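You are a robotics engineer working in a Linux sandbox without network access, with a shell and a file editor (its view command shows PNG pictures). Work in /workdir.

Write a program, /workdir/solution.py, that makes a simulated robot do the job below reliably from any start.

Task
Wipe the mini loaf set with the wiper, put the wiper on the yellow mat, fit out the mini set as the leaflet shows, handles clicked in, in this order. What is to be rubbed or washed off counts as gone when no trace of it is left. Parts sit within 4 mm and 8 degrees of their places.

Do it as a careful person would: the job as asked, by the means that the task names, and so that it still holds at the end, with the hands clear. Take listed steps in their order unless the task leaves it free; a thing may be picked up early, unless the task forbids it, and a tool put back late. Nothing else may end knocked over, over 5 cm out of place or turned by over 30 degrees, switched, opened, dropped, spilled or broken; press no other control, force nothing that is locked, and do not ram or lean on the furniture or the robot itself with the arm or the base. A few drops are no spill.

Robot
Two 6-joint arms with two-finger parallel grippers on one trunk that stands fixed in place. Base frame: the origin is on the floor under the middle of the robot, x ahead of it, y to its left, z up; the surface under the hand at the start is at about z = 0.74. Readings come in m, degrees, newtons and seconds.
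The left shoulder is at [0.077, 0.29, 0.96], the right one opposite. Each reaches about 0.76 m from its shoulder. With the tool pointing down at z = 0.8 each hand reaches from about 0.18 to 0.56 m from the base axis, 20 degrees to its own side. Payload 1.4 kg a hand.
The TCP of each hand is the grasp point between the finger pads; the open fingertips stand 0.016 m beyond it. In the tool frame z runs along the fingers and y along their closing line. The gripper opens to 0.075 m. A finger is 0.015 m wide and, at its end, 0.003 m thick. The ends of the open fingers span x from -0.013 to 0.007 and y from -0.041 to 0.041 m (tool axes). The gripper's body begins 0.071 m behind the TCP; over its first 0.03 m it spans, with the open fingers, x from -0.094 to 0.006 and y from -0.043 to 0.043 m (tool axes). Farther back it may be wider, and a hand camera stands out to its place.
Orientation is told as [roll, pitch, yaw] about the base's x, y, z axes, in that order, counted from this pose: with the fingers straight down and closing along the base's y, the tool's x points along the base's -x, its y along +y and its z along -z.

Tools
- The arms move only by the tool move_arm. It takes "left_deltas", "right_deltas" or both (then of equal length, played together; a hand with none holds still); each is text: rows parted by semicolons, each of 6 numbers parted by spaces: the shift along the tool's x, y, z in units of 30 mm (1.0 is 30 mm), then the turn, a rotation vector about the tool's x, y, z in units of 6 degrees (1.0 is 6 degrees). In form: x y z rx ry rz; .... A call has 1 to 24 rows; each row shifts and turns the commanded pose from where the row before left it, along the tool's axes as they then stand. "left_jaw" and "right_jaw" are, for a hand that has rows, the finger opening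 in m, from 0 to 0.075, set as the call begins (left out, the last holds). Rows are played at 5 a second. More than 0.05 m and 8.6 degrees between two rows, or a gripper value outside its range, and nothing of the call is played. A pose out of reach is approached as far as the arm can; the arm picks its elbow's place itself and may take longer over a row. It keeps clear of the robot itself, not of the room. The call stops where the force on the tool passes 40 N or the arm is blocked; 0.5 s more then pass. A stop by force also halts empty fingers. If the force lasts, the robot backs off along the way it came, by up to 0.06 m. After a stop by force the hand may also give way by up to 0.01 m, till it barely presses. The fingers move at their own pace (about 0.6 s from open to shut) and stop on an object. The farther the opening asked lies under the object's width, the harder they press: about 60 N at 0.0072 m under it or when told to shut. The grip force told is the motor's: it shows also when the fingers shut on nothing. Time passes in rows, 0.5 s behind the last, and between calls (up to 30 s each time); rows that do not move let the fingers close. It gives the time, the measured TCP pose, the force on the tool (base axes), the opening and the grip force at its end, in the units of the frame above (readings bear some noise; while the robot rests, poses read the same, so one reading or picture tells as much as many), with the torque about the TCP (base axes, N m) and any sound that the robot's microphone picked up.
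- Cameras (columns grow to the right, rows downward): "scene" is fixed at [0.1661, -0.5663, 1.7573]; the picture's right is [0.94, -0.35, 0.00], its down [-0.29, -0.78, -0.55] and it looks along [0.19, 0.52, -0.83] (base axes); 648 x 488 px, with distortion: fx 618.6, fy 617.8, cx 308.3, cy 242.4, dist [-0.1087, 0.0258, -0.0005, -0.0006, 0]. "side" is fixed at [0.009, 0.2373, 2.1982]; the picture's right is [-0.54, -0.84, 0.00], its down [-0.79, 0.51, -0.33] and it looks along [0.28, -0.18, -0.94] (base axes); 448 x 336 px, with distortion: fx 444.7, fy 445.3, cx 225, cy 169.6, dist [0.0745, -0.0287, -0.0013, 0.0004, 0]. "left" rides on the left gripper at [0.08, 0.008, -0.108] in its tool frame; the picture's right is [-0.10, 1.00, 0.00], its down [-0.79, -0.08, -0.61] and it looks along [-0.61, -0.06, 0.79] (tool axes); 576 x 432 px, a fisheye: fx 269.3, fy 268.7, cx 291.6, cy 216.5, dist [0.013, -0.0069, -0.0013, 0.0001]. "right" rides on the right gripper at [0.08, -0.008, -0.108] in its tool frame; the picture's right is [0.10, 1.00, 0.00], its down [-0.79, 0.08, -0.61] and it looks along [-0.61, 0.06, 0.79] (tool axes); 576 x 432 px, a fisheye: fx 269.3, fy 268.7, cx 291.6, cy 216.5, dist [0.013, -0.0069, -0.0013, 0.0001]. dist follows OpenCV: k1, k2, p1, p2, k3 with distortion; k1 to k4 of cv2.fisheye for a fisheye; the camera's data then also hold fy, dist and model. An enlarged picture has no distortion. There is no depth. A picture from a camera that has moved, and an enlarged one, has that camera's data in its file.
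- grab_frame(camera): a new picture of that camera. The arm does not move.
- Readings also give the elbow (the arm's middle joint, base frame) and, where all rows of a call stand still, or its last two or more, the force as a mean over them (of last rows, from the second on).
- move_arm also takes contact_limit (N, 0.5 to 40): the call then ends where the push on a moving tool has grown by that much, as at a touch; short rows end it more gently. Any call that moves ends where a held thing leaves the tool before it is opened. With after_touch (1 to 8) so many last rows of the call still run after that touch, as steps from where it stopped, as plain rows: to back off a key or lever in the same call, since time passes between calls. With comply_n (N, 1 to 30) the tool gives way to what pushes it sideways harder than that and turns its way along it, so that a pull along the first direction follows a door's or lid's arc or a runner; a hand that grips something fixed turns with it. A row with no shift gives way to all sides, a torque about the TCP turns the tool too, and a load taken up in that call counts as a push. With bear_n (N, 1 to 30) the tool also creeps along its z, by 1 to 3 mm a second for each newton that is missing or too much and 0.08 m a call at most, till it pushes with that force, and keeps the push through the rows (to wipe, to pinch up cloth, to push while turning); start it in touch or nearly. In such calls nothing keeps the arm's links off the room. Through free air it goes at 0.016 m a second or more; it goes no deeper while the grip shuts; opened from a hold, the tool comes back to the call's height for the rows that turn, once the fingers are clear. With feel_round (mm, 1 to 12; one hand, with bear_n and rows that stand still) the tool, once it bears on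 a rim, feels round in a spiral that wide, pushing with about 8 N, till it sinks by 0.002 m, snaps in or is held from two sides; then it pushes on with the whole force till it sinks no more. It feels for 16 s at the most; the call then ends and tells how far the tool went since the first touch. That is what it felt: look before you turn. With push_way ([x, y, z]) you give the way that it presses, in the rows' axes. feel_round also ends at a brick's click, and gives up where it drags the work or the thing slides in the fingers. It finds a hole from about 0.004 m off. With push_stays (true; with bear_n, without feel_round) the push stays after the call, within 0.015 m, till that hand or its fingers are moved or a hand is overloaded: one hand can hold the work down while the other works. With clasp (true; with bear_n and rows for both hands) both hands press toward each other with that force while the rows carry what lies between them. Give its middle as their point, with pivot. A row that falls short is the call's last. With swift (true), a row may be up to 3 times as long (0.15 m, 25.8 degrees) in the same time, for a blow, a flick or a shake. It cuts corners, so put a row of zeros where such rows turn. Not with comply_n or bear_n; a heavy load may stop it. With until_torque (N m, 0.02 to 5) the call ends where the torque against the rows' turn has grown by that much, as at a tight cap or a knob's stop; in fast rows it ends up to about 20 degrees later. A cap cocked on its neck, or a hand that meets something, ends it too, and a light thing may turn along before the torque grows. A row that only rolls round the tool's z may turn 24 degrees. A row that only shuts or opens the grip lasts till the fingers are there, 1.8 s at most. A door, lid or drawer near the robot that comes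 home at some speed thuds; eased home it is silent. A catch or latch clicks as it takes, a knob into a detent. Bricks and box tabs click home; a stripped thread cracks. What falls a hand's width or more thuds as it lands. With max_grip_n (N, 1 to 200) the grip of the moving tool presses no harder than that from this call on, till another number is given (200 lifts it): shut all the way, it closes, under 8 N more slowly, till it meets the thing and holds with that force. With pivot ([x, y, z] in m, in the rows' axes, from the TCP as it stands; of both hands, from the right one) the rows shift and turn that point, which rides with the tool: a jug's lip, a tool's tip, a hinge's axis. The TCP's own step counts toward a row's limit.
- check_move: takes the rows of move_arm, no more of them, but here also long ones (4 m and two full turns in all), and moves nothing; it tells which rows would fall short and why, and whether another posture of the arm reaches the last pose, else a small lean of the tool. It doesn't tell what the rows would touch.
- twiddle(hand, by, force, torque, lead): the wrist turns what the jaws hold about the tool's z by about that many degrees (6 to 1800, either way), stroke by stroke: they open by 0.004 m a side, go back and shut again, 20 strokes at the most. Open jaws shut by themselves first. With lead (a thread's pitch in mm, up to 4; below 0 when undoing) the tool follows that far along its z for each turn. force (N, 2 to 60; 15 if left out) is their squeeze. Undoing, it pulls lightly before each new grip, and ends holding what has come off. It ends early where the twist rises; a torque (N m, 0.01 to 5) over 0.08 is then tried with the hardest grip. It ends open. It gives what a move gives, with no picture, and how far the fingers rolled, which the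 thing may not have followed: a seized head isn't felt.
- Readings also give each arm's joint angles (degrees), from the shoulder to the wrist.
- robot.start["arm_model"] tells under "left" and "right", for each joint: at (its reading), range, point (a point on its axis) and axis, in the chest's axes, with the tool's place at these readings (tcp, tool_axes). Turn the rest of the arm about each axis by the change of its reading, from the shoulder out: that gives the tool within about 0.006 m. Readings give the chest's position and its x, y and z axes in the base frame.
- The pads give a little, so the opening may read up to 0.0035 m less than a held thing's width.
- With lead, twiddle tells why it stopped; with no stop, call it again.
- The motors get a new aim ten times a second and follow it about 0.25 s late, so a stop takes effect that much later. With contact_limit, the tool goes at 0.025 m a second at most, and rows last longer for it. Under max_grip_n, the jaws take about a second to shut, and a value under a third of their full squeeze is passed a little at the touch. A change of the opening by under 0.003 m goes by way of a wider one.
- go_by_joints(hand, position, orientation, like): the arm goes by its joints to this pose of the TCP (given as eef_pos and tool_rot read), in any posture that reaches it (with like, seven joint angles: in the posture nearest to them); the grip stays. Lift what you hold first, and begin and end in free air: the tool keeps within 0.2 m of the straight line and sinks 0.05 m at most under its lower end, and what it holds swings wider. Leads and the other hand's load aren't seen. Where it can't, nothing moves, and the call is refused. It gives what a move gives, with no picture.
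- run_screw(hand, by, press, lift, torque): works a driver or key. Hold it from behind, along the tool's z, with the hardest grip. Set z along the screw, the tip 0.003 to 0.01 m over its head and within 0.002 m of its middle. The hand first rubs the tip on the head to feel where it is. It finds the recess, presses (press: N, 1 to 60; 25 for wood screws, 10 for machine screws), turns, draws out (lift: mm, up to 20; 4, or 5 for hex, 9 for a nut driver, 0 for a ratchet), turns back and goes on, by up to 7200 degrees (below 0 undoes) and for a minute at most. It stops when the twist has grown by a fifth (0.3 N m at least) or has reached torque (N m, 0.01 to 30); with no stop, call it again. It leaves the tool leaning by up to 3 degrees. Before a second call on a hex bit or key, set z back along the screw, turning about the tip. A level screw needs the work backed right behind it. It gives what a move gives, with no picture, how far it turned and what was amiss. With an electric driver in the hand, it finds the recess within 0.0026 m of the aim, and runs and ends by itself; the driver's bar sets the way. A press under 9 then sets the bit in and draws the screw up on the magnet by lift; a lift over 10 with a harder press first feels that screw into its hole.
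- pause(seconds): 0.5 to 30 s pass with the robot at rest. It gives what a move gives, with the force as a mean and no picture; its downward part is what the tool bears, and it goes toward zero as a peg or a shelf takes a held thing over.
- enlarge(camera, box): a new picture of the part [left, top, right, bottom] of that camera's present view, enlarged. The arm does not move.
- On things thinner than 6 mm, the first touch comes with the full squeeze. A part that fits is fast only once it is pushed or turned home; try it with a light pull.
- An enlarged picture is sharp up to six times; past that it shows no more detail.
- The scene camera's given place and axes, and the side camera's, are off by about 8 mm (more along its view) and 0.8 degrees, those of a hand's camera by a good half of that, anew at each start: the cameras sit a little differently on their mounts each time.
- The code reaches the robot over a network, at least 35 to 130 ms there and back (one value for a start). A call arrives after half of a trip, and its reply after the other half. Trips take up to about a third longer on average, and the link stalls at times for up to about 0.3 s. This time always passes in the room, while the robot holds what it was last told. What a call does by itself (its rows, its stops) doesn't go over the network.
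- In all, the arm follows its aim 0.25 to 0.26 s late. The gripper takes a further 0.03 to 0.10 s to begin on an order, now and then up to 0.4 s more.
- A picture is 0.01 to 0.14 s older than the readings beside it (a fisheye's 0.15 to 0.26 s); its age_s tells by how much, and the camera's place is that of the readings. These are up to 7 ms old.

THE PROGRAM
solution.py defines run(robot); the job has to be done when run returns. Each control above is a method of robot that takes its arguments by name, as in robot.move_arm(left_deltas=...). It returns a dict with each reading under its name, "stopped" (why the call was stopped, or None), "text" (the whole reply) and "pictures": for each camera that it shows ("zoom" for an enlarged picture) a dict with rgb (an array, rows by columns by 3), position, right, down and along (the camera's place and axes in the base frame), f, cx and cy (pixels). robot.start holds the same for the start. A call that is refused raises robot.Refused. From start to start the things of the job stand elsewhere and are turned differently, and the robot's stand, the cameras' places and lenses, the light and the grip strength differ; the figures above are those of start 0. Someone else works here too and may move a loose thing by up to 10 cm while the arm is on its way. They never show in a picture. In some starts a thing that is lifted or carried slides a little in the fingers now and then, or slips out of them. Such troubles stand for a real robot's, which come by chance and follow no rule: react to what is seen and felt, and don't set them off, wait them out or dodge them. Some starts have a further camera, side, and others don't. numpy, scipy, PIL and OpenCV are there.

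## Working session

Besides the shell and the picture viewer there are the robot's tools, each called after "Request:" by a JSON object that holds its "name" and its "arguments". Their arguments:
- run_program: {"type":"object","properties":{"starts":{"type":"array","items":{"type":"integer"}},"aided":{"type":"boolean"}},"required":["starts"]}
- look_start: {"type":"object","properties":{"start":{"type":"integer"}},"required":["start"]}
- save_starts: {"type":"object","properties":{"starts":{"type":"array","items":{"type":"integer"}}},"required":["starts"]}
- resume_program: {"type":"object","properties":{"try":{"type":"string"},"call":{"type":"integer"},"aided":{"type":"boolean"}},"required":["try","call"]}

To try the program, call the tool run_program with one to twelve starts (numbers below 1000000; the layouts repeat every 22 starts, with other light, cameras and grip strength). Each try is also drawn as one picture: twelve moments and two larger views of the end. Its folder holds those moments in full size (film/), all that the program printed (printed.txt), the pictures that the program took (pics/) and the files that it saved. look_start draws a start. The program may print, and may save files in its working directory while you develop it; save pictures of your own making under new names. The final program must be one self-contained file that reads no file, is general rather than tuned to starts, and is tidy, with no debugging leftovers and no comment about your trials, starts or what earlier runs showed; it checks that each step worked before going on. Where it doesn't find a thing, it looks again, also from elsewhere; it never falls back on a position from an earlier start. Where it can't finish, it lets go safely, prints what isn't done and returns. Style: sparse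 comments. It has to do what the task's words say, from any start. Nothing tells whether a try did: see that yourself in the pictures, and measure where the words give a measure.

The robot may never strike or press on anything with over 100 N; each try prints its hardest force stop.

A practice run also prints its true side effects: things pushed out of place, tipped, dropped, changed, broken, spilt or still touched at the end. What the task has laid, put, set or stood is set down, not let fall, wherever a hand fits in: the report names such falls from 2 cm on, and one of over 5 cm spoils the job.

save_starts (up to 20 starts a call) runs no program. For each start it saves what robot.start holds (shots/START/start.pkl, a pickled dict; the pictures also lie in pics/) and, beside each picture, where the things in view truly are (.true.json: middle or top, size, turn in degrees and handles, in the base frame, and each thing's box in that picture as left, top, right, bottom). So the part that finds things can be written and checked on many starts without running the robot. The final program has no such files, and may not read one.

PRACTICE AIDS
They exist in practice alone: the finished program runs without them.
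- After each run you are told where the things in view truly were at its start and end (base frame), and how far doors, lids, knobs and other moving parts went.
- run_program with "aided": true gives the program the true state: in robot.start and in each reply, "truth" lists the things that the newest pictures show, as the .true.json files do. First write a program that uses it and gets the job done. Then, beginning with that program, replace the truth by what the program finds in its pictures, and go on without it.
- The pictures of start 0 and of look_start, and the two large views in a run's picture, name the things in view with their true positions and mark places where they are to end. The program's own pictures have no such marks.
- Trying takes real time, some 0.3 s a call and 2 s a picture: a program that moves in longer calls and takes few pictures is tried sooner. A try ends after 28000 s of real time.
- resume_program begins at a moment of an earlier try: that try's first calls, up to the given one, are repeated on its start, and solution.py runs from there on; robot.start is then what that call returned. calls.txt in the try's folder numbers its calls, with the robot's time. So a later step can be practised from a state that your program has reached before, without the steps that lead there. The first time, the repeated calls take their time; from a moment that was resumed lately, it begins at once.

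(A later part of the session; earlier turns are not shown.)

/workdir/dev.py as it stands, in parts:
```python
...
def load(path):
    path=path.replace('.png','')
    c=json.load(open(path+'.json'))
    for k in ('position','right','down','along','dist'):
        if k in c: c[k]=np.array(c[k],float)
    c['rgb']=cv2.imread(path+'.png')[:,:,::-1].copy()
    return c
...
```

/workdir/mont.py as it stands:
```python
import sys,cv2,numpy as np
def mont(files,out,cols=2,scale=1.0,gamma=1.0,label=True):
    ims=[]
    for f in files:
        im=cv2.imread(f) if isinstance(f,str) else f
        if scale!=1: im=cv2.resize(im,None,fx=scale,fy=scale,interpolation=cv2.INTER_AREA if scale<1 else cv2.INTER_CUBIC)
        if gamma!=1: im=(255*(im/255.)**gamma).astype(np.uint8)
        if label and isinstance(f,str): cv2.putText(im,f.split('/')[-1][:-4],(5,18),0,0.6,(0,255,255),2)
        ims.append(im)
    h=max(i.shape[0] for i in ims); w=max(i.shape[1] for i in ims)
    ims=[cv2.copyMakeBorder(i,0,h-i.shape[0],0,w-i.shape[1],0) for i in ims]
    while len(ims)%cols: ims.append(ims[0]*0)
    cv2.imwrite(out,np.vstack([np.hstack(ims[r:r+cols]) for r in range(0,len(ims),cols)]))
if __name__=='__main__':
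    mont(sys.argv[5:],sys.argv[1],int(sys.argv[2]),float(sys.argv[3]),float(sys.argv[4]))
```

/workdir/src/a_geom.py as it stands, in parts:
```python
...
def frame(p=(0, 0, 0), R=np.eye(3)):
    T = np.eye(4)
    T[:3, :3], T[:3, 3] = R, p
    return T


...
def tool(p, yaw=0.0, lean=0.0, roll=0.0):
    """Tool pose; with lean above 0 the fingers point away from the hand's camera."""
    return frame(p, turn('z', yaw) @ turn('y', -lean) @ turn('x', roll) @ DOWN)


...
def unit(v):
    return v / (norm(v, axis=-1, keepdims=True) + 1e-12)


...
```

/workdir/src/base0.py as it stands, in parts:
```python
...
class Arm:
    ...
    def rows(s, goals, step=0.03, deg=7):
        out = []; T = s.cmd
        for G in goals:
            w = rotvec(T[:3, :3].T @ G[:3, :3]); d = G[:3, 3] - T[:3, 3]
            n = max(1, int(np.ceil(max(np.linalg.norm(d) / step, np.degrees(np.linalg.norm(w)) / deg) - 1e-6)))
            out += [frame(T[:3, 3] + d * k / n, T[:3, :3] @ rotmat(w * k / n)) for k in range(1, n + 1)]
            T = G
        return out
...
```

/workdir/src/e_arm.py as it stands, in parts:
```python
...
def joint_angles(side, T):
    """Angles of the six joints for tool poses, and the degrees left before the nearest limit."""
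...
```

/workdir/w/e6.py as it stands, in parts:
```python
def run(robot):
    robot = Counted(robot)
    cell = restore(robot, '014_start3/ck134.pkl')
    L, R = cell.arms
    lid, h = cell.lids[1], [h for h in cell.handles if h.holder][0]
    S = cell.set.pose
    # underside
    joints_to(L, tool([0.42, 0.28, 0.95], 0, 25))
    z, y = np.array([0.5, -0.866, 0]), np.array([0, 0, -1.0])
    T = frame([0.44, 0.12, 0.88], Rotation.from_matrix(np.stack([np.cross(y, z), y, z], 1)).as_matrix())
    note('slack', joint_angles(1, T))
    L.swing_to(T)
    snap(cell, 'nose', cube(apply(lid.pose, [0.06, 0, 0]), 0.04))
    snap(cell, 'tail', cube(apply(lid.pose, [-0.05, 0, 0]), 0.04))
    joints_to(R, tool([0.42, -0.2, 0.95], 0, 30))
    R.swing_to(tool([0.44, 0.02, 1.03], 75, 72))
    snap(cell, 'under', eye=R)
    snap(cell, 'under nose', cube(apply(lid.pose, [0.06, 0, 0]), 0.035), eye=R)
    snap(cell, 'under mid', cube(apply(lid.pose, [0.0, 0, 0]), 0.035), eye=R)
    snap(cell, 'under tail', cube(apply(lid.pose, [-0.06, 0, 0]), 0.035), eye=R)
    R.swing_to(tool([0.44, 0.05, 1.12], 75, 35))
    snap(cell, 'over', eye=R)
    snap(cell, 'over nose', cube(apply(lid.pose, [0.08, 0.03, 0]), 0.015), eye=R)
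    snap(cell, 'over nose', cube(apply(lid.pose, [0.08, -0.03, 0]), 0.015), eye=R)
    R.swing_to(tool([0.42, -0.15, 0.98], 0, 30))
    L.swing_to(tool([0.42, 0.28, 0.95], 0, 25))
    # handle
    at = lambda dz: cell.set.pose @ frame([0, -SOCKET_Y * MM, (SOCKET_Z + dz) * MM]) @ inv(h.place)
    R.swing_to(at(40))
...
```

```bash
cd /workdir && cat > w/t6.py <<'EOF'
from dev import *
z, y = unit(np.array([0.45, -0.866, 0])), np.array([0, 0, -1.0])
for p in ([0.44, 0.12, 0.88],[0.5,0.1,0.88],[0.5,0.08,0.89]):
  T = frame(p, Rotation.from_matrix(np.stack([np.cross(y, z), y, z], 1)).as_matrix())
  q,sl=joint_angles(1,T); print(np.degrees(q).round(),sl)
for s,T in [(-1,tool([0.49, -0.01, 1.04], 70, 72)),(-1,tool([0.47, 0.02, 1.10], 65, 58))]:
    q,sl=joint_angles(s,T); print(np.degrees(q).round(),sl)
EOF
./py w/t6.py; sed -i 's/np.array(\[0.5, -0.866, 0\])/unit(np.array([0.45, -0.866, 0]))/; s/frame(\[0.44, 0.12, 0.88\]/frame([0.5, 0.1, 0.885]/; s/tool(\[0.44, 0.02, 1.03\], 75, 72)/tool([0.49, -0.01, 1.04], 70, 72)/; s/tool(\[0.44, 0.05, 1.12\], 75, 35)/tool([0.47, 0.02, 1.10], 65, 58)/' w/e6.py; ./mk w/common.py w/e6.py
```

```text
[ -2.  50. 119. -80. -61. -90.] -8.479878865744027
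[ -5.  54. 103. -68. -58. -90.] 3.348156688030599
[ -7.  53. 104. -66. -55. -90.] 5.129470165715716
[ 22.  17.  84.  15.  45. -19.] 35.06470990409116
[ 31.  21.  54.  52.  29. -20.] 43.50427934119013
992 solution.py
```

Request:
{"name": "resume_program", "arguments": {"try": "014_start3", "call": 134}}

```text
start 3: the program ran to its end; ended at 205 s after 52 calls; force stops 0; side effects: ls lid1 is still touched; ls handle0 is still touched; picture: runs/015_start3/film.png
truly, at the start (base frame, m): wiper middle [0.384, -0.216, 0.751]; mini loaf set middle [0.54, 0.06, 0.772], turned -90.0 degrees; yellow mat top [0.385, -0.218, 0.744], turned -90.0 degrees; pierced false floor middle [0.352, 0.152, 0.752], turned -85.0 degrees; tin divider middle [0.522, -0.174, 0.764], turned -90.0 degrees; mini sliding lid middle [0.328, 0.311, 0.755], turned -15.0 degrees; pierced false floor middle [0.354, 0.051, 0.752], turned -88.0 degrees; tin divider middle [0.56, -0.174, 0.764], turned -90.0 degrees; mini sliding lid middle [0.458, 0.345, 0.755], turned -174.0 degrees; pierced false floor middle [0.354, -0.04, 0.752], turned -83.0 degrees; tin divider middle [0.598, -0.174, 0.764], turned -90.0 degrees; mini sliding lid middle [0.571, 0.331, 0.755], turned 177.0 degrees; carrying handle middle [0.56, -0.244, 0.778], turned -90.0 degrees; carrying handle middle [0.56, -0.286, 0.778], turned -90.0 degrees; red spacer middle [0.325, -0.565, 0.752], turned 180.0 degrees; five-hole plate middle [0.385, -0.435, 0.748], turned -65.0 degrees
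truly, at the end (base frame, m): wiper middle [0.384, -0.216, 0.751]; mini loaf set middle [0.54, 0.058, 0.772], turned -90.0 degrees; yellow mat top [0.385, -0.218, 0.744], turned -90.0 degrees; pierced false floor middle [0.352, 0.152, 0.752], turned -85.0 degrees; tin divider middle [0.557, -0.04, 0.764], turned -89.0 degrees; mini sliding lid middle [0.328, 0.311, 0.755], turned -15.0 degrees; pierced false floor middle [0.354, 0.051, 0.752], turned -88.0 degrees; tin divider middle [0.56, -0.174, 0.764], turned -90.0 degrees; mini sliding lid middle [0.424, 0.194, 0.927], turned 180.0 degrees; pierced false floor middle [0.324, -0.072, 0.752], turned -83.0 degrees; tin divider middle [0.598, -0.174, 0.764], turned -90.0 degrees; mini sliding lid middle [0.571, 0.331, 0.755], turned 177.0 degrees; carrying handle middle [0.547, -0.092, 0.78], turned -90.0 degrees; carrying handle middle [0.56, -0.286, 0.778], turned -90.0 degrees; leaflet middle [0.747, 0.06, 0.873], turned -90.0 degrees; five-hole plate middle [0.385, -0.435, 0.748], turned -65.0 degrees
94 -0.13  0.23  0.03]
135 157s slack (array([-0.08,  0.93,  1.81, -1.17, -1.01, -1.57]), np.float64(4.037075590024031))
138 162s snap nose [v138_52]
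139 162s snap tail [v139_53]
140 164s by joints [-1.45 -1.1   1.61 -0.02 -0.15  0.21]
143 168s snap under [v143_54]
144 168s snap under nose [v144_55]
145 168s snap under mid [v145_56]
146 168s snap under tail [v146_57]
149 171s snap over [v149_58]
150 171s snap over nose [v150_59]
151 171s snap over nose [v151_60]
156 180s see right set score 0.53 n 493 off 1.3 [ 0.21 -0.77  0.49 -0.06 -0.06 -0.13] [v156_61]
156 180s see right handle1 score 0.63 n 54 off 2.5 [-0.82 -0.2  -1.04  0.16  0.45 -0.3 ] [v156_62]
159 184s see right set score 0.51 n 509 off 1.2 [ 0.07 -0.79  0.13  0.05 -0.05 -0.08] [v159_63]
160 184s see right handle1 score 0.82 n 53 off 2.3 [-0.8  -0.08  0.44 -0.13  0.41  0.  ] [v160_64]
160 184s see right set score 0.45 n 161 off 1.8 [-0.04 -0.39  0.37  0.12 -0.06 -0.11] [v160_65]
160 184s    near [-3.38  0.05 -5.39  0.04  0.53  0.02]
161 187s    near [ 0.78 -0.5   0.41 -0.04  0.32  0.05]
162 188s    near [ 0.75 -0.43  0.78 -0.04  0.22  0.05]
163 189s    near [-0.94  0.1   1.88 -0.15 -0.38  0.2 ]
164 190s    near [ 0.25  0.22  0.99  0.15 -0.29  0.02]
165 190s    near [ 0.3   0.21  1.07  0.15 -0.29  0.02]
167 191s snap over sockets [v167_66]
168 191s snap over sockets [v168_67]
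168 191s CHECKPOINT handle over sockets
169 192s down -2 [ 0.4   0.16  1.25 -0.12 -0.29 -0.1 ] [1.5 0.4 1.7] 0.0138
170 193s down -6 [ 2.58  1.79  0.58  0.14 -0.67  0.2 ] [-2.8 -1.5  0.2] 0.0138
172 194s snap sockets [v172_68]
173 195s down -10 [ 2.91  1.69  0.78  0.14 -0.77  0.15] [1.8 1.1 1.9] 0.0138
174 196s down -14 [ 4.43  2.02 -1.25  0.3  -1.27  0.08] [2.  1.4 1.3] 0.0138
175 197s down -18 [ 5.09  1.45 -8.31  0.13 -1.28 -0.03] [0.6 0.3 0.8] 0.0138
176 198s down -22 [  5.11   1.65 -12.79   0.13  -1.18   0.02] [0.4 1.3 0.5] 0.0138
178 199s snap sockets [v178_69]
179 200s down -26 [  5.23   1.45 -16.08   0.13  -1.28   0.  ] [0.4 0.4 0.1] 0.0138
180 200s down -30 [  5.26   1.41 -19.77   0.13  -1.28   0.  ] [ 1.5 -0.1 -0.3] 0.0138
181 201s down -34 [  4.92   1.7  -25.06   0.14  -1.08   0.11] [0.5 1.  0.5] 0.0138
182 202s down -38 [  5.64   1.39 -27.44   0.05  -1.18   0.03] [ 3.7  1.7 -0.1] 0.0138
183 203s down -44 [  5.12   1.49 -33.24   0.14  -1.18   0.11] [1.3 1.2 0.4] 0.0138
184 204s down -50 [  5.1    1.16 -40.21   0.05  -1.09   0.02] [2.  1.2 0.3] 0.0138
186 205s snap pressed [v186_70]
186 205s CHECKPOINT handle pressed
```

```bash
cd /workdir && r=runs/015_start3; python3 mont.py w/a.png 3 1.0 0.9 $r/v138*.jpg $r/v139*.jpg $r/v144*.jpg $r/v145*.jpg $r/v146*.jpg $r/v150*.jpg;  python3 mont.py w/b.png 3 1.0 0.9 $r/v160_64.jpg $r/v167*.jpg $r/v168*.jpg $r/v172*.jpg $r/v178*.jpg $r/v186*.jpg
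```

```text
(no output)
```

View /workdir/w/a.png

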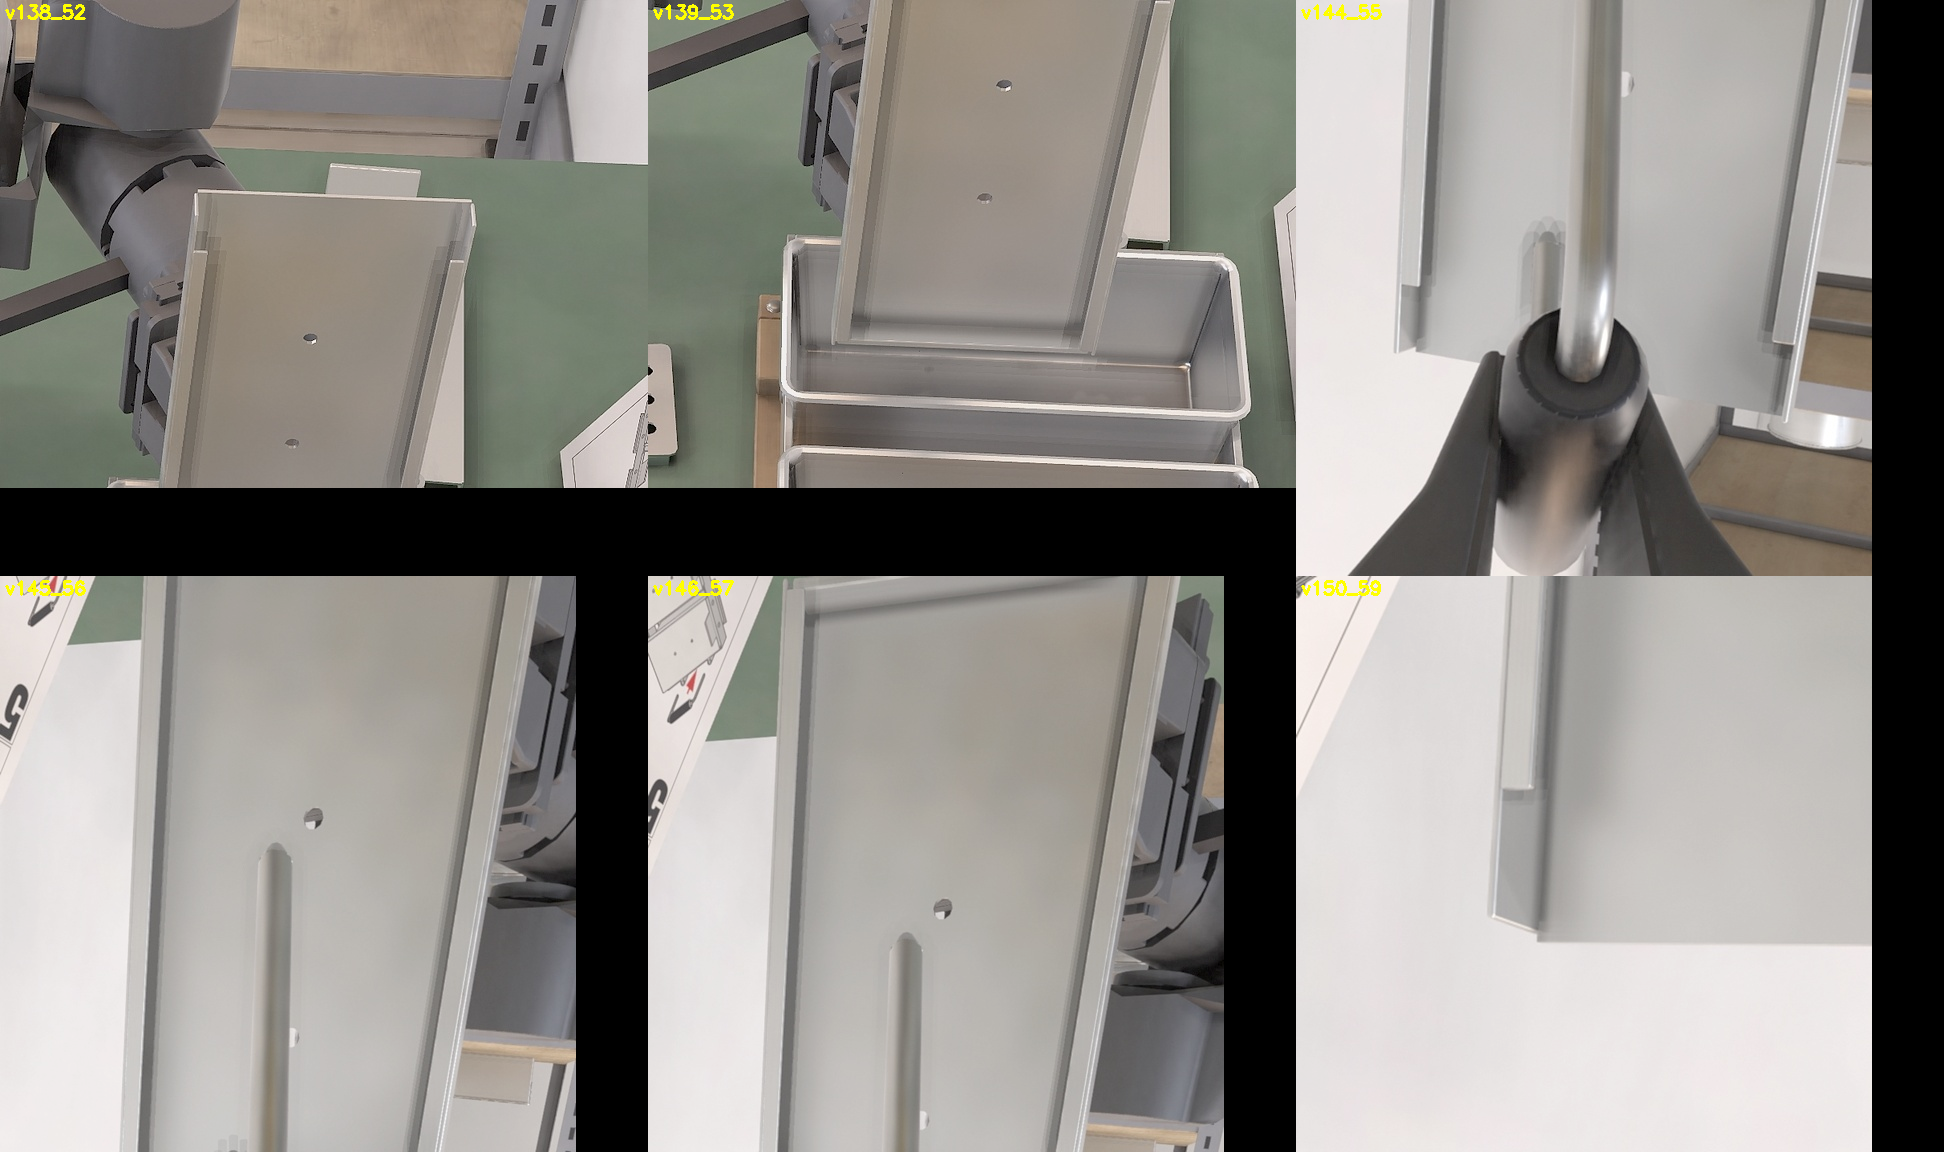

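View /workdir/w/b.png

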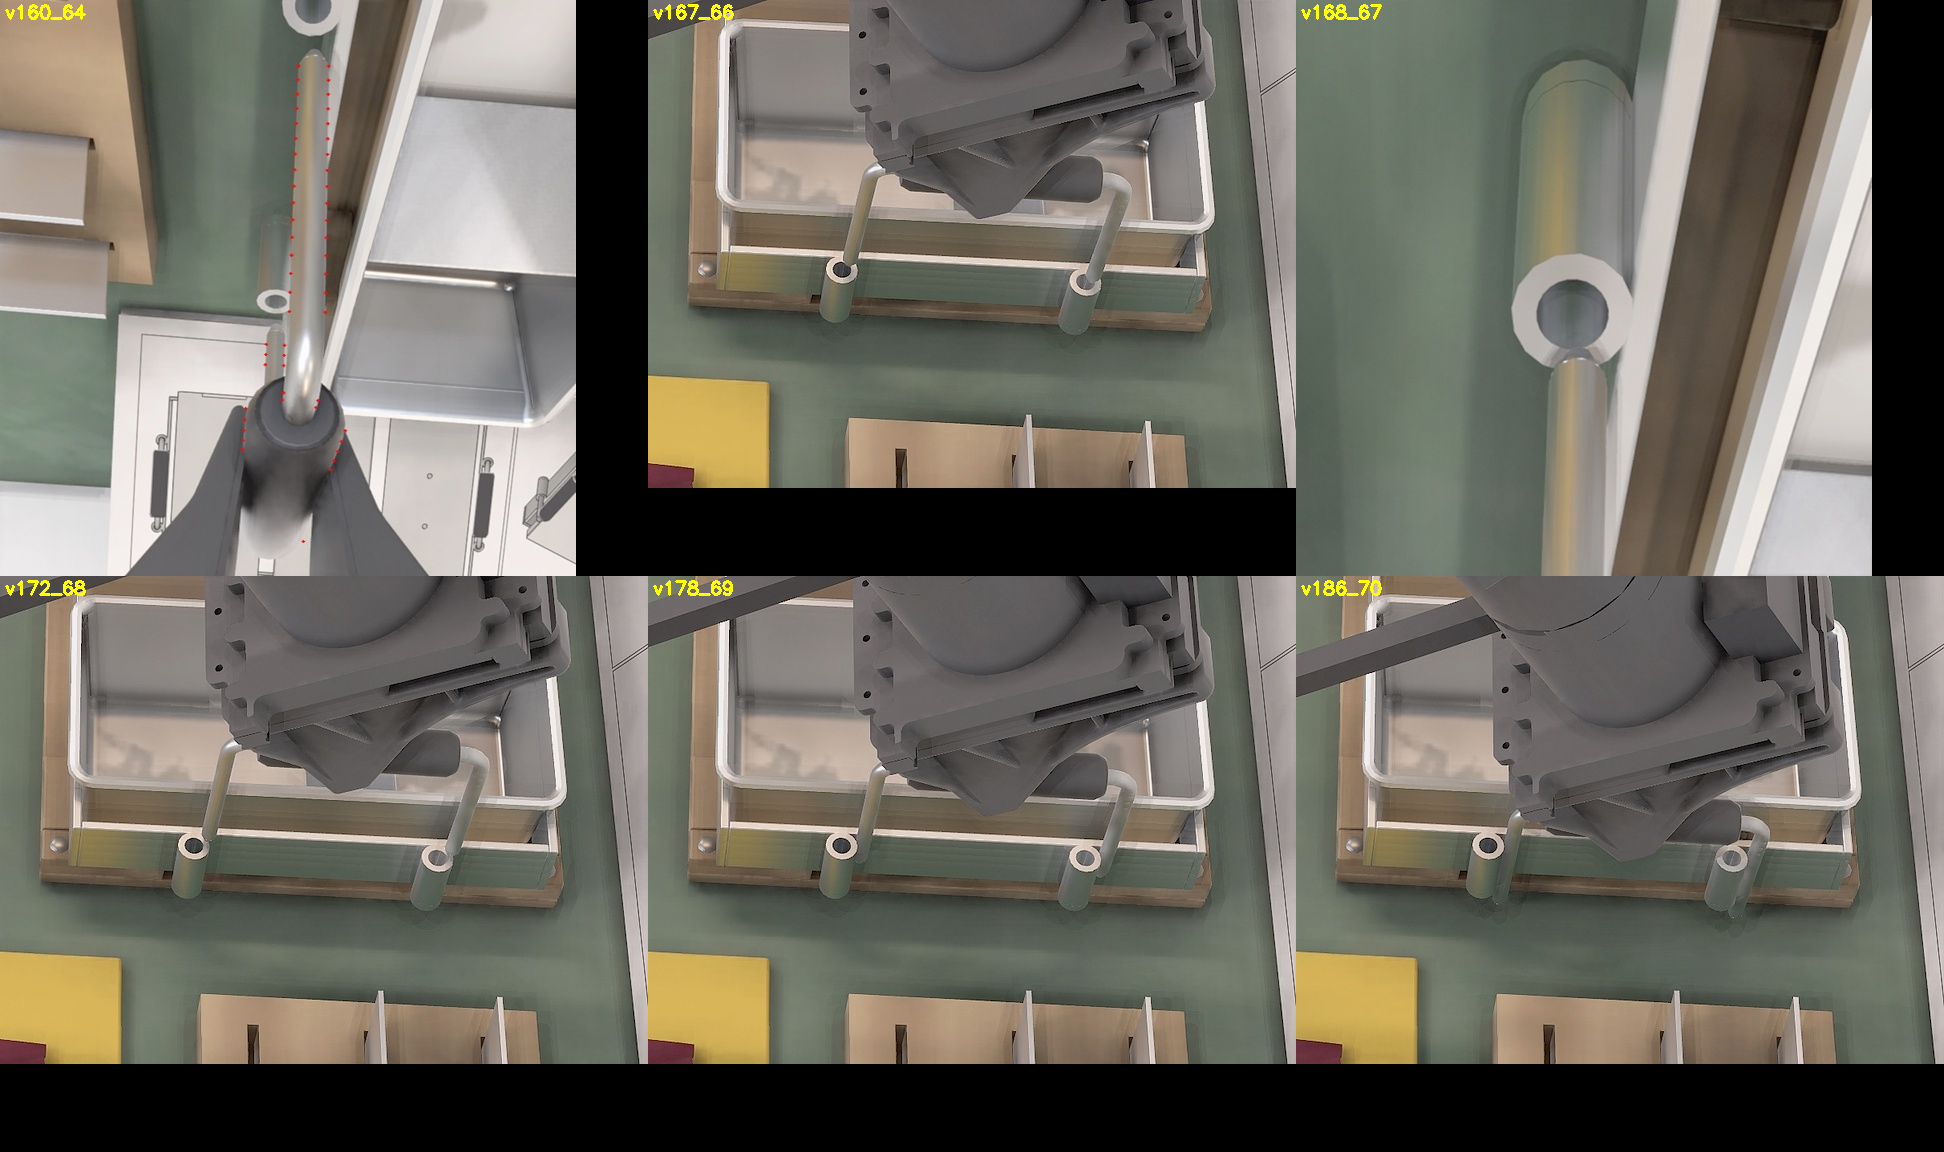

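```bash
cd /workdir && cat w/e4.py w/k3.py; cat runs/013_start3/printed.txt | cut -c1-200 | head -30; tail -25 runs/015_start3/calls.txt | cut -c1-220; python3 -c "
import pickle,numpy as np
np.set_printoptions(precision=2,suppress=True,linewidth=200)
L=pickle.load(open('runs/013_start3/log.pkl','rb'));print(len(L),L[0])"
```

```text
def run(robot):
    robot = Counted(robot)
    cell = Cell(robot)
    arm = cell.left
    arm.swing_to(tool([0.5, 0.1, 0.88], -90, 25))
    q0 = joint_angles(1, arm.command)[0]
    log = []
    def step(dq, tag, rows=1):
        arm.play([linkage(1, q0 + np.radians(dq))[0]] * rows)
        log.append((tag, np.array(dq), np.degrees(arm.q - q0), arm.reading, arm.command, arm.force))
    def rest(tag, s):
        arm.note(robot.pause(seconds=s))
        log.append((tag, log[-1][1], np.degrees(arm.q - q0), arm.reading, arm.command, arm.force))
    step(np.zeros(6), 'z'); rest('rest', 0.5); rest('rest', 3)
    for i in range(3): step(np.zeros(6), 'z')
    for j, size in ((0, 0.06), (1, 0.1)):
        for k in list(range(1, 11)) + list(range(9, -6, -1)):
            step(np.eye(6)[j] * k * size, 'j%d' % j)
        rest('rest', 3)
    for k in list(range(1, 11)) + list(range(9, -6, -1)):
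        step(np.array([0, 0, 1, 0, 1, 1]) * k * 0.1, 'j245')
    rest('rest', 3)
    for k in list(range(1, 11)) + list(range(9, -6, -1)):
        step(np.array([0, 0, 0, 1, 0, 0]) * k * 0.1, 'j3')
    pickle.dump(log, open('log.pkl', 'wb'))
from dev import *
def ik(side,T):
    s=1 if side=='left' else -1
    x,z=T[:3,0],T[:3,2]; O=np.array([0.06,0.3*s,0.96]); W=T[:3,3]-0.1664*z-0.044*x-O
    az=np.arctan2(W[1],W[0]); e=np.array([np.cos(az),np.sin(az),0]); n=np.array([-e[1],e[0],0])
    pit=np.arctan2(z@e,-z[2]); r=np.hypot(W[0],W[1])-0.074*np.sin(pit)-0.02; h=W[2]+0.074*np.cos(pit); d=np.hypot(r,h); L1,L2=0.264,0.2522
    bend=np.arccos(np.clip((d*d-L1*L1-L2*L2)/(2*L1*L2),-1,1)); q2=np.arctan2(r,h)-np.arctan2(L2*np.sin(bend),L1+L2*np.cos(bend))
    a5=e*np.cos(pit)+np.array([0,0,np.sin(pit)])
    return np.degrees([az,q2,bend,np.pi-pit-q2-bend,np.arcsin(z@n),np.arctan2(np.cross(a5,-x)@z,a5@-x)])
for st in (3,7):
    log=pickle.load(open(f'runs/008_start{st}/survey.pkl','rb')); q0=None
    for i,(sd,pose,cmd,q,c,w) in enumerate(log):
        a=ik(sd,pose); b=ik(sd,cmd)
        if i%18: print(sd[0],'move',np.round(b-q0,1),' lag',a-b)
        q0=b
162 188.0 s move_arm
163 188.8 s move_arm
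164 189.6 s move_arm
165 190.3 s move_arm
166 191.4 s pause
167 191.5 s enlarge
168 191.6 s enlarge
169 192.4 s move_arm
170 193.2 s move_arm
171 194.3 s pause
172 194.4 s enlarge
173 195.3 s move_arm
174 196.1 s move_arm
175 196.8 s move_arm
176 197.7 s move_arm
177 198.7 s pause
178 198.8 s enlarge
179 199.6 s move_arm
180 200.4 s move_arm
181 201.2 s move_arm
182 201.9 s move_arm
183 202.7 s move_arm
184 203.5 s move_arm
185 204.6 s pause
186 204.6 s enlarge
109 ('z', array([0., 0., 0., 0., 0., 0.]), array([-0.21, -0.01, -0.38,  0.5 ,  0.1 , -0.2 ]), array([[ 0.  ,  1.  ,  0.  ,  0.5 ],
       [ 0.91, -0.  , -0.42,  0.1 ],
       [-0.42,  0.  , -0.91,  0.88],
       [ 0.  ,  0.  ,  0.  ,  1.  ]]), array([[ 0.  ,  1.  ,  0.01,  0.5 ],
       [ 0.91,  0.  , -0.42,  0.1 ],
       [-0.42,  0.01, -0.91,  0.88],
       [ 0.  ,  0.  ,  0.  ,  1.  ]]), array([-2.3,  0.5,  0.2]))
```

```bash
cd /workdir && python3 -c "
import pickle,numpy as np
np.set_printoptions(precision=2,suppress=True,linewidth=200)
L=pickle.load(open('runs/013_start3/log.pkl','rb'))
for t,c,q,R,C,F in L: print(t.ljust(5),c,q,F)"; head -c 1500 runs/015_start3/calls.txt
```

```text
z     [0. 0. 0. 0. 0. 0.] [-0.21 -0.01 -0.38  0.5   0.1  -0.2 ] [-2.3  0.5  0.2]
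rest  [0. 0. 0. 0. 0. 0.] [-0.2   0.01 -0.43  0.52  0.1  -0.19] [-1.9  0.6 -0.5]
rest  [0. 0. 0. 0. 0. 0.] [-0.2  -0.09 -0.27  0.37  0.14 -0.23] [-1.2 -0.1  0.4]
z     [0. 0. 0. 0. 0. 0.] [-0.2  -0.06 -0.32  0.39  0.13 -0.22] [-1.   0.7 -0.8]
z     [0. 0. 0. 0. 0. 0.] [-0.2  -0.06 -0.32  0.39  0.13 -0.22] [-1.9  0.1 -0.4]
z     [0. 0. 0. 0. 0. 0.] [-0.2  -0.06 -0.32  0.39  0.13 -0.22] [-1.7 -0.2 -0.1]
j0    [0.06 0.   0.   0.   0.   0.  ] [-0.23 -0.04 -0.4   0.44  0.14 -0.26] [-1.6  0.8  0.7]
j0    [0.12 0.   0.   0.   0.   0.  ] [-0.18 -0.01 -0.4   0.43  0.13 -0.2 ] [0.2 0.8 0.1]
j0    [0.18 0.   0.   0.   0.   0.  ] [-0.16  0.01 -0.44  0.46  0.13 -0.18] [-0.7  1.1  1. ]
j0    [0.24 0.   0.   0.   0.   0.  ] [ 0.01 -0.12 -0.12  0.2   0.15 -0.14] [-2.   0.4 -0.5]
j0    [0.3 0.  0.  0.  0.  0. ] [ 0.01 -0.12 -0.12  0.2   0.15 -0.14] [-1.1 -0.3 -0.6]
j0    [0.36 0.   0.   0.   0.   0.  ] [ 0.19  0.02 -0.41  0.42  0.12  0.05] [-0.5  0.5 -0.3]
j0    [0.42 0.   0.   0.   0.   0.  ] [ 0.14 -0.18 -0.06 -0.04  0.14 -0.21] [ 4.4 -0.6  1.1]
j0    [0.48 0.   0.   0.   0.   0.  ] [ 0.2  -0.04 -0.03 -0.12  0.1  -0.21] [0.7 0.4 1. ]
j0    [0.54 0.   0.   0.   0.   0.  ] [ 0.34 -0.06 -0.03 -0.09  0.1  -0.17] [ 0.5 -0.1  0.8]
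j0    [0.6 0.  0.  0.  0.  0. ] [ 0.34 -0.06 -0.03 -0.09  0.1  -0.17] [ 0.5 -1.   0.5]
j0    [0.54 0.   0.   0.   0.   0.  ] [ 0.35 -0.07 -0.01 -0.09  0.1  -0.16] [ 0.4 -0.6  0.7]
j0    [0.48 0.   0.   0.   0.   0.  ] [ 0.32 -0.04 -0.05 -0.09  0.1  -0.2 ] [-0.9  0.4 -1.1]
j0    [0.42 0.   0.   0.   0.   0.  ] [ 0.32 -0.04 -0.07 -0.07  0.1  -0.2 ] [-2.4  0.  -1.5]
j0    [0.36 0.   0.   0.   0.   0.  ] [ 0.28 -0.04 -0.07 -0.04  0.09 -0.13] [-1.5  0.8 -0.4]
j0    [0.3 0.  0.  0.  0.  0. ] [ 0.29 -0.06 -0.08 -0.02  0.09 -0.12] [ 0.3 -0.1 -0.1]
j0    [0.24 0.   0.   0.   0.   0.  ] [ 0.37  0.02 -0.06 -0.02  0.05 -0.1 ] [-5.1  1.  -1.1]
j0    [0.18 0.   0.   0.   0.   0.  ] [ 0.09 -0.05 -0.06  0.02  0.07 -0.19] [-0.5  0.1 -0.2]
j0    [0.12 0.   0.   0.   0.   0.  ] [ 0.19  0.02 -0.22  0.14  0.05 -0.08] [ 0.  -0.3  0.1]
j0    [0.06 0.   0.   0.   0.   0.  ] [ 0.16 -0.02 -0.17  0.12  0.05 -0.11] [-0.5 -0.3 -0.9]
j0    [0. 0. 0. 0. 0. 0.] [ 0.16  0.01 -0.22  0.14  0.05 -0.11] [-1.8  0.   0.7]
j0    [-0.06 -0.   -0.   -0.   -0.   -0.  ] [ 0.14 -0.   -0.2   0.12  0.06 -0.14] [-1.1  0.9  0.1]
j0    [-0.12 -0.   -0.   -0.   -0.   -0.  ] [ 0.   -0.05 -0.09  0.03  0.07  0.  ] [-0.5 -0.3  0.1]
j0    [-0.18 -0.   -0.   -0.   -0.   -0.  ] [ 0.01 -0.06 -0.05  0.01  0.07  0.01] [-0.4  0.2  0.3]
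j0    [-0.24 -0.   -0.   -0.   -0.   -0.  ] [-0.09 -0.04 -0.05 -0.02  0.07  0.01] [ 1.  -0.1  0.4]
j0    [-0.3 -0.  -0.  -0.  -0.  -0. ] [-0.09 -0.03 -0.01 -0.06  0.07  0.01] [-4.1  1.2  0.2]
rest  [-0.3 -0.  -0.  -0.  -0.  -0. ] [-0.17 -0.04 -0.05 -0.01  0.06  0.04] [-0.7  0.   0. ]
j1    [0.  0.1 0.  0.  0.  0. ] [-0.06 -0.01 -0.17  0.08  0.06  0.05] [ 0.3 -0.4  0.4]
j1    [0.  0.2 0.  0.  0.  0. ] [-0.    0.01 -0.09  0.17  0.1  -0.01] [-1.8  0.3 -0.9]
j1    [0.  0.3 0.  0.  0.  0. ] [ 0.03  0.12 -0.17  0.26  0.06  0.06] [-0.4 -0.3  0.7]
j1    [0.  0.4 0.  0.  0.  0. ] [-0.    0.13 -0.08  0.13  0.06  0.02] [-1.1  0.1 -0.2]
j1    [0.  0.5 0.  0.  0.  0. ] [-0.04  0.17 -0.04 -0.01  0.09  0.06] [ 4.1 -1.7  1.4]
j1    [0.  0.6 0.  0.  0.  0. ] [ 0.03  0.17  0.18 -0.14  0.06  0.06] [-0.5  0.   0.2]
j1    [0.  0.7 0.  0.  0.  0. ] [-0.04  0.41  0.1  -0.03  0.06  0.01] [-0.2  0.5 -0.1]
j1    [0.  0.8 0.  0.  0.  0. ] [ 0.02  0.42  0.06 -0.08  0.09  0.04] [0.8 0.2 1.3]
j1    [0.  0.9 0.  0.  0.  0. ] [ 0.03  0.52 -0.03  0.01  0.05  0.09] [-1.9  0.6  0.5]
j1    [0. 1. 0. 0. 0. 0.] [ 0.03  0.81 -0.09 -0.01  0.08  0.07] [-1.   0.1  0.3]
j1    [0.  0.9 0.  0.  0.  0. ] [ 0.05  0.75 -0.05 -0.03  0.09 -0.01] [-1.4 -0.2  0.6]
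j1    [0.  0.8 0.  0.  0.  0. ] [ 0.04  0.73  0.02 -0.08  0.09 -0.02] [-1.2  0.7 -0.5]
j1    [0.  0.7 0.  0.  0.  0. ] [ 0.02  0.78 -0.34  0.27  0.08  0.06] [-1.   0.8 -0.6]
j1    [0.  0.6 0.  0.  0.  0. ] [-0.01  0.64 -0.12  0.07  0.12 -0.01] [ 0.2 -0.2 -0.2]
j1    [0.  0.5 0.  0.  0.  0. ] [-0.    0.67 -0.17  0.2   0.08  0.04] [-1.2  0.  -0.4]
j1    [0.  0.4 0.  0.  0.  0. ] [-0.    0.67 -0.17  0.2   0.08  0.04] [-0.8  0.1 -0.1]
j1    [0.  0.3 0.  0.  0.  0. ] [-0.06  0.67 -0.81  0.75  0.12  0.05] [-0.6  0.3 -0.8]
j1    [0.  0.2 0.  0.  0.  0. ] [-0.12  0.55 -0.09 -0.18  0.03  0.04] [-2.   1.  -0.3]
j1    [0.  0.1 0.  0.  0.  0. ] [-0.02  0.56 -0.15 -0.07  0.   -0.02] [1.1 0.2 0.5]
j1    [0. 0. 0. 0. 0. 0.] [-0.06  0.6  -0.31  0.23  0.04 -0.08] [-1.8  0.5 -0.1]
j1    [-0.  -0.1 -0.  -0.  -0.  -0. ] [-0.07  0.56 -0.45  0.36  0.07 -0.02] [-0.5  0.  -1.4]
j1    [-0.  -0.2 -0.  -0.  -0.  -0. ] [-0.08  0.65 -0.92  0.73  0.07 -0.03] [-0.8  0.7 -1.5]
j1    [-0.  -0.3 -0.  -0.  -0.  -0. ] [ 0.03  0.45 -0.71  0.48 -0.06 -0.02] [ 1.2 -0.2  0.1]
j1    [-0.  -0.4 -0.  -0.  -0.  -0. ] [-0.    0.48 -0.78  0.55 -0.07  0.05] [ 1.2 -0.5 -0.4]
j1    [-0.  -0.5 -0.  -0.  -0.  -0. ] [-0.    0.48 -0.76  0.53 -0.07  0.05] [ 0.8 -0.9 -0.1]
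rest  [-0.  -0.5 -0.  -0.  -0.  -0. ] [-0.    0.48 -0.78  0.55 -0.07  0.05] [ 0.9 -0.2  0.1]
j245  [0.  0.  0.1 0.  0.1 0.1] [-0.04  0.41 -0.54  0.36  0.05 -0.08] [-1.5  0.1 -0.5]
j245  [0.  0.  0.2 0.  0.2 0.2] [ 0.03  0.36 -0.39  0.4  -0.01  0.04] [ 3.2 -0.5  1.4]
j245  [0.  0.  0.3 0.  0.3 0.3] [-0.02  0.25  0.07  0.12 -0.04  0.02] [ 4.9 -1.5  0.4]
j245  [0.  0.  0.4 0.  0.4 0.4] [ 0.06  0.26  0.48 -0.04 -0.03  0.38] [ 1.2 -0.4 -0.3]
j245  [0.  0.  0.5 0.  0.5 0.5] [-0.04  0.26  0.46  0.06  0.49  0.31] [0.4 0.5 0.2]
j245  [0.  0.  0.6 0.  0.6 0.6] [-0.04  0.26  0.46  0.06  0.49  0.31] [0.2 0.1 0.1]
j245  [0.  0.  0.7 0.  0.7 0.7] [-0.02  0.12  0.93 -0.27  0.48  0.33] [ 1.3 -0.1  0.7]
j245  [0.  0.  0.8 0.  0.8 0.8] [ 0.03  0.14  0.93 -0.27  0.48  0.39] [-0.2 -0.4  0. ]
j245  [0.  0.  0.9 0.  0.9 0.9] [ 0.12  0.19  0.92 -0.1   0.72  0.64] [-3.4  0.6 -0.8]
j245  [0. 0. 1. 0. 1. 1.] [-0.01  0.17  0.9   0.06  0.78  0.66] [-0.9  0.1 -0.4]
j245  [0.  0.  0.9 0.  0.9 0.9] [-0.01  0.17  0.9   0.06  0.78  0.66] [-1.1 -0.3  0.1]
j245  [0.  0.  0.8 0.  0.8 0.8] [-0.06  0.17  0.82  0.12  0.79  0.61] [-0.7  1.1  0.4]
j245  [0.  0.  0.7 0.  0.7 0.7] [-0.06  0.29  0.02  0.55  0.78  0.69] [ 2.3 -0.7  0.6]
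j245  [0.  0.  0.6 0.  0.6 0.6] [-0.06  0.29  0.04  0.48  0.8   0.58] [-0.2 -0.6  0.7]
j245  [0.  0.  0.5 0.  0.5 0.5] [0.03 0.22 0.18 0.32 0.51 0.62] [-0.5 -0.2  0.4]
j245  [0.  0.  0.4 0.  0.4 0.4] [ 0.04  0.35 -0.18  0.56  0.51  0.63] [-1.1  0.4 -0.7]
j245  [0.  0.  0.3 0.  0.3 0.3] [0.02 0.23 0.01 0.38 0.55 0.58] [-1.3  1.4 -0.9]
j245  [0.  0.  0.2 0.  0.2 0.2] [ 0.02  0.3  -0.11  0.38  0.35  0.2 ] [-0.6  0.2 -1.2]
j245  [0.  0.  0.1 0.  0.1 0.1] [ 0.02  0.3  -0.11  0.38  0.35  0.2 ] [-1.4 -0.1 -0.2]
j245  [0. 0. 0. 0. 0. 0.] [-0.05  0.22 -0.02  0.24  0.4   0.09] [-1.1  0.1 -0.3]
j245  [ 0.   0.  -0.1  0.  -0.1 -0.1] [ 0.12  0.29 -0.43  0.43  0.13  0.18] [-3.1  0.8 -1.2]
j245  [ 0.   0.  -0.2  0.  -0.2 -0.2] [-0.05  0.24 -0.34  0.31  0.16 -0.01] [-0.9  0.7  0.4]
j245  [ 0.   0.  -0.3  0.  -0.3 -0.3] [ 0.02  0.23 -0.51  0.08  0.   -0.38] [ 5.  -1.2  0.5]
j245  [ 0.   0.  -0.4  0.  -0.4 -0.4] [ 0.04  0.25 -0.33  0.08 -0.08 -0.29] [ 0.7  0.3 -0.9]
j245  [ 0.   0.  -0.5  0.  -0.5 -0.5] [ 0.15  0.22 -0.73  0.22 -0.29 -0.3 ] [ 4.1 -2.2  0.3]
rest  [ 0.   0.  -0.5  0.  -0.5 -0.5] [-0.    0.26 -0.79  0.27 -0.19 -0.34] [-0.1  1.   0.1]
j3    [0.  0.  0.  0.1 0.  0. ] [-0.09  0.17  0.14 -0.08 -0.17 -0.13] [-3.7  0.1  0. ]
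j3    [0.  0.  0.  0.2 0.  0. ] [ 0.07  0.24  0.02  0.19 -0.26  0.01] [ 0.8 -0.1  0.7]
j3    [0.  0.  0.  0.3 0.  0. ] [ 0.15  0.21  0.1   0.14 -0.25 -0.  ] [-2.7  0.9  0.2]
j3    [0.  0.  0.  0.4 0.  0. ] [ 0.06  0.26 -0.03  0.36 -0.2   0.06] [-0.4 -0.2 -0.4]
j3    [0.  0.  0.  0.5 0.  0. ] [ 0.06  0.26 -0.05  0.39 -0.2   0.06] [-0.1  0.2 -0.1]
j3    [0.  0.  0.  0.6 0.  0. ] [ 0.05  0.04  0.65 -0.05 -0.22 -0.02] [ 1.5 -1.1  0.2]
j3    [0.  0.  0.  0.7 0.  0. ] [ 0.14  0.07  0.51  0.37 -0.23 -0.  ] [-0.8  0.5 -0.6]
j3    [0.  0.  0.  0.8 0.  0. ] [ 0.1   0.08  0.55  0.39 -0.26 -0.01] [-0.5  0.6 -0.6]
j3    [0.  0.  0.  0.9 0.  0. ] [ 0.06  0.02  0.69  0.25 -0.24  0.02] [ 1.5 -0.6  0.4]
j3    [0. 0. 0. 1. 0. 0.] [-0.08 -0.02  0.68  0.68 -0.17 -0.05] [ 3.8 -0.4  0.2]
j3    [0.  0.  0.  0.9 0.  0. ] [-0.02  0.19  0.19  0.88 -0.14 -0.03] [-0.9  0.6 -0.4]
j3    [0.  0.  0.  0.8 0.  0. ] [-0.02  0.21  0.13  0.92 -0.14 -0.02] [-1.2  1.6 -0.8]
j3    [0.  0.  0.  0.7 0.  0. ] [ 0.02  0.1   0.05  0.82 -0.14 -0.01] [-3.3  1.8 -0.7]
j3    [0.  0.  0.  0.6 0.  0. ] [ 0.02  0.1   0.03  0.85 -0.14 -0.01] [-1.5  0.4  0. ]
j3    [0.  0.  0.  0.5 0.  0. ] [ 0.01  0.05  0.11  0.51 -0.13 -0.05] [ 1.1 -1.   0. ]
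j3    [0.  0.  0.  0.4 0.  0. ] [ 0.01  0.05  0.11  0.51 -0.13 -0.05] [ 1.  -0.5  0.6]
j3    [0.  0.  0.  0.3 0.  0. ] [-0.01  0.07  0.11  0.49 -0.12 -0.06] [ 0.2 -0.4  0.3]
j3    [0.  0.  0.  0.2 0.  0. ] [-0.06  0.21  0.02  0.35 -0.09 -0.05] [-3.4  1.5 -1. ]
j3    [0.  0.  0.  0.1 0.  0. ] [ 0.01  0.03  0.17  0.16 -0.12 -0.08] [-2.2  0.8 -0.5]
j3    [0. 0. 0. 0. 0. 0.] [ 0.01  0.03  0.15  0.18 -0.12 -0.08] [-0.9  0.6  0.4]
j3    [ 0.   0.   0.  -0.1  0.   0. ] [ 0.02  0.15 -0.06  0.13 -0.17  0.06] [ 1.3 -0.4 -0.5]
j3    [ 0.   0.   0.  -0.2  0.   0. ] [ 0.01  0.19 -0.13  0.15 -0.16  0.05] [0.4 0.5 0.2]
j3    [ 0.   0.   0.  -0.3  0.   0. ] [ 0.01  0.19 -0.13  0.15 -0.16  0.05] [-1.5 -0.1 -0.8]
j3    [ 0.   0.   0.  -0.4  0.   0. ] [-0.01  0.02  0.16 -0.18 -0.08 -0.06] [0.  0.2 0. ]
j3    [ 0.   0.   0.  -0.5  0.   0. ] [ 0.01  0.09  0.01 -0.09 -0.09 -0.03] [-1.   0.7 -0.2]
1 0.2 s grab_frame
2 2.7 s move_arm
3 3.8 s pause
4 3.9 s grab_frame
5 7.9 s move_arm
6 9.0 s pause
7 9.0 s grab_frame
8 14.1 s move_arm
9 15.1 s pause
10 15.2 s grab_frame
11 19.6 s move_arm
12 20.7 s pause
13 20.8 s grab_frame
14 24.8 s move_arm
15 25.9 s pause
16 25.9 s grab_frame
17 28.9 s move_arm
18 30.0 s pause
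19 30.0 s grab_frame
20 31.7 s move_arm
21 32.8 s pause
22 32.9 s enlarge
23 34.7 s move_arm
24 35.8 s pause
25 35.8 s enlarge
26 37.4 s move_arm
27 38.4 s pause
28 38.5 s enlarge
29 40.3 s move_arm
30 41.4 s pause
31 41.4 s enlarge
32 43.3 s move_arm
33 44.3 s pause
34 44.4 s enlarge
35 46.2 s move_arm
36 47.3 s pause
37 47.3 s enlarge
38 49.1 s move_arm
39 50.2 s pause
40 50.2 s enlarge
41 51.9 s move_arm
42 53.0 s pause
43 53.0 s enlarge
44 54.9 s move_arm
45 56.0 s pause
46 56.0 s enlarge
47 57.8 s move_arm
48 58.8 s pause
49 58.9 s enlarge
50 60.6 s move_arm
51 61.7 s pause
52 61.8 s grab_frame
53 63.0 s enlarge
54 65.7 s move_arm
55 66.5 s move_arm
56 67.7 s move_arm
57 69.6 s move_arm
58 70.7 s pause
59 70.8 s grab_frame
60 71.9 s enlarge
61 75.3 s move_arm
62 76.3 s pause
63 76.3 s grab_frame
64 79.1 s move_arm
65 79.8 s move_arm
66 80.6 s move_arm
67 81.4 s move_arm
68 82.1 s move_arm
69 83.7 s move_arm
70 84.8 s pause
71 84.9 s enlarge
72 86.1 s move_arm
73 87.8 s move_arm
74 88.9 s pause
75 89.0 s grab_frame
76 90.0 s enlarge
77 92.6 s move_arm
78 93.6 s pause
79 93.7 s grab_frame
80 94.9 s enlarge
81 98.1 s move_arm
82 98.8 s move_arm
83 99.6 s move_
```

```bash
cd /workdir && cat > w/k4.py <<'EOF'
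from dev import *
for run,st in ((8,3),(8,7),(8,0),(9,10),(9,3),(9,7)):
    f=f'runs/{run:03d}_start{st}/survey.pkl'
    if not os.path.exists(f): print('no',f); continue
    log=pickle.load(open(f,'rb')); prev={}; rows={'left':[],'right':[]}
    for i,(sd,pose,cmd,q,c,w) in enumerate(log):
        s=1 if sd=='left' else -1
        a=np.degrees(joint_angles(s,pose)[0]); b=np.degrees(joint_angles(s,cmd)[0])
        if sd in prev: rows[sd].append((b-prev[sd],b-a,a))
        prev[sd]=b
    for sd in rows:
        if not rows[sd]: continue
        mv,lag,a=(np.array(v) for v in zip(*rows[sd]))
        out=''
        for j in range(6):
            p=lag[mv[:,j]>1.5,j]; m=lag[mv[:,j]<-1.5,j]
            out+=' | %+.2f±%.2f %+.2f±%.2f'%(np.median(p),np.std(p),np.median(m),np.std(m))
        print(run,st,sd[0],out)
EOF
./py w/k4.py
```

```text
8 3 l  | +0.15±0.11 -0.05±0.06 | +0.36±0.36 -0.29±0.24 | +0.03±0.22 -0.36±0.63 | +0.18±0.39 -0.01±0.21 | +0.16±0.11 -0.23±0.15 | +0.21±0.15 -0.32±0.12
8 3 r  | +0.21±0.03 -0.10±0.07 | +0.19±0.25 -0.43±0.45 | +0.13±0.66 -0.16±0.31 | +0.01±0.27 +0.02±0.43 | +0.24±0.10 -0.35±0.09 | +0.25±0.12 -0.31±0.18
8 7 l  | +0.17±0.11 -0.11±0.16 | +0.47±0.34 -0.12±0.32 | -0.33±0.27 -0.35±0.61 | +0.27±0.40 +0.12±0.23 | +0.24±0.13 -0.24±0.14 | +0.27±0.18 -0.38±0.23
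8 7 r  | +0.25±0.17 -0.04±0.09 | +0.40±0.38 -0.42±0.35 | +0.16±0.54 -0.32±0.91 | +0.22±0.49 -0.08±0.31 | +0.28±0.09 -0.20±0.12 | +0.22±0.12 -0.27±0.29
8 0 l  | +0.12±0.02 -0.12±0.03 | +0.69±0.14 -0.33±0.31 | -0.05±0.33 -0.73±0.26 | +0.38±0.37 +0.00±0.27 | +0.18±0.13 -0.24±0.17 | +0.37±0.14 -0.33±0.11
8 0 r  | +0.74±1.14 +0.43±2.25 | +1.06±4.08 +0.20±2.83 | -0.55±5.35 +3.06±7.35 | -2.85±3.63 -0.49±4.70 | -0.20±0.53 -1.52±2.48 | +6.40±7.48 +0.26±6.81
no runs/009_start10/survey.pkl
no runs/009_start3/survey.pkl
no runs/009_start7/survey.pkl
```

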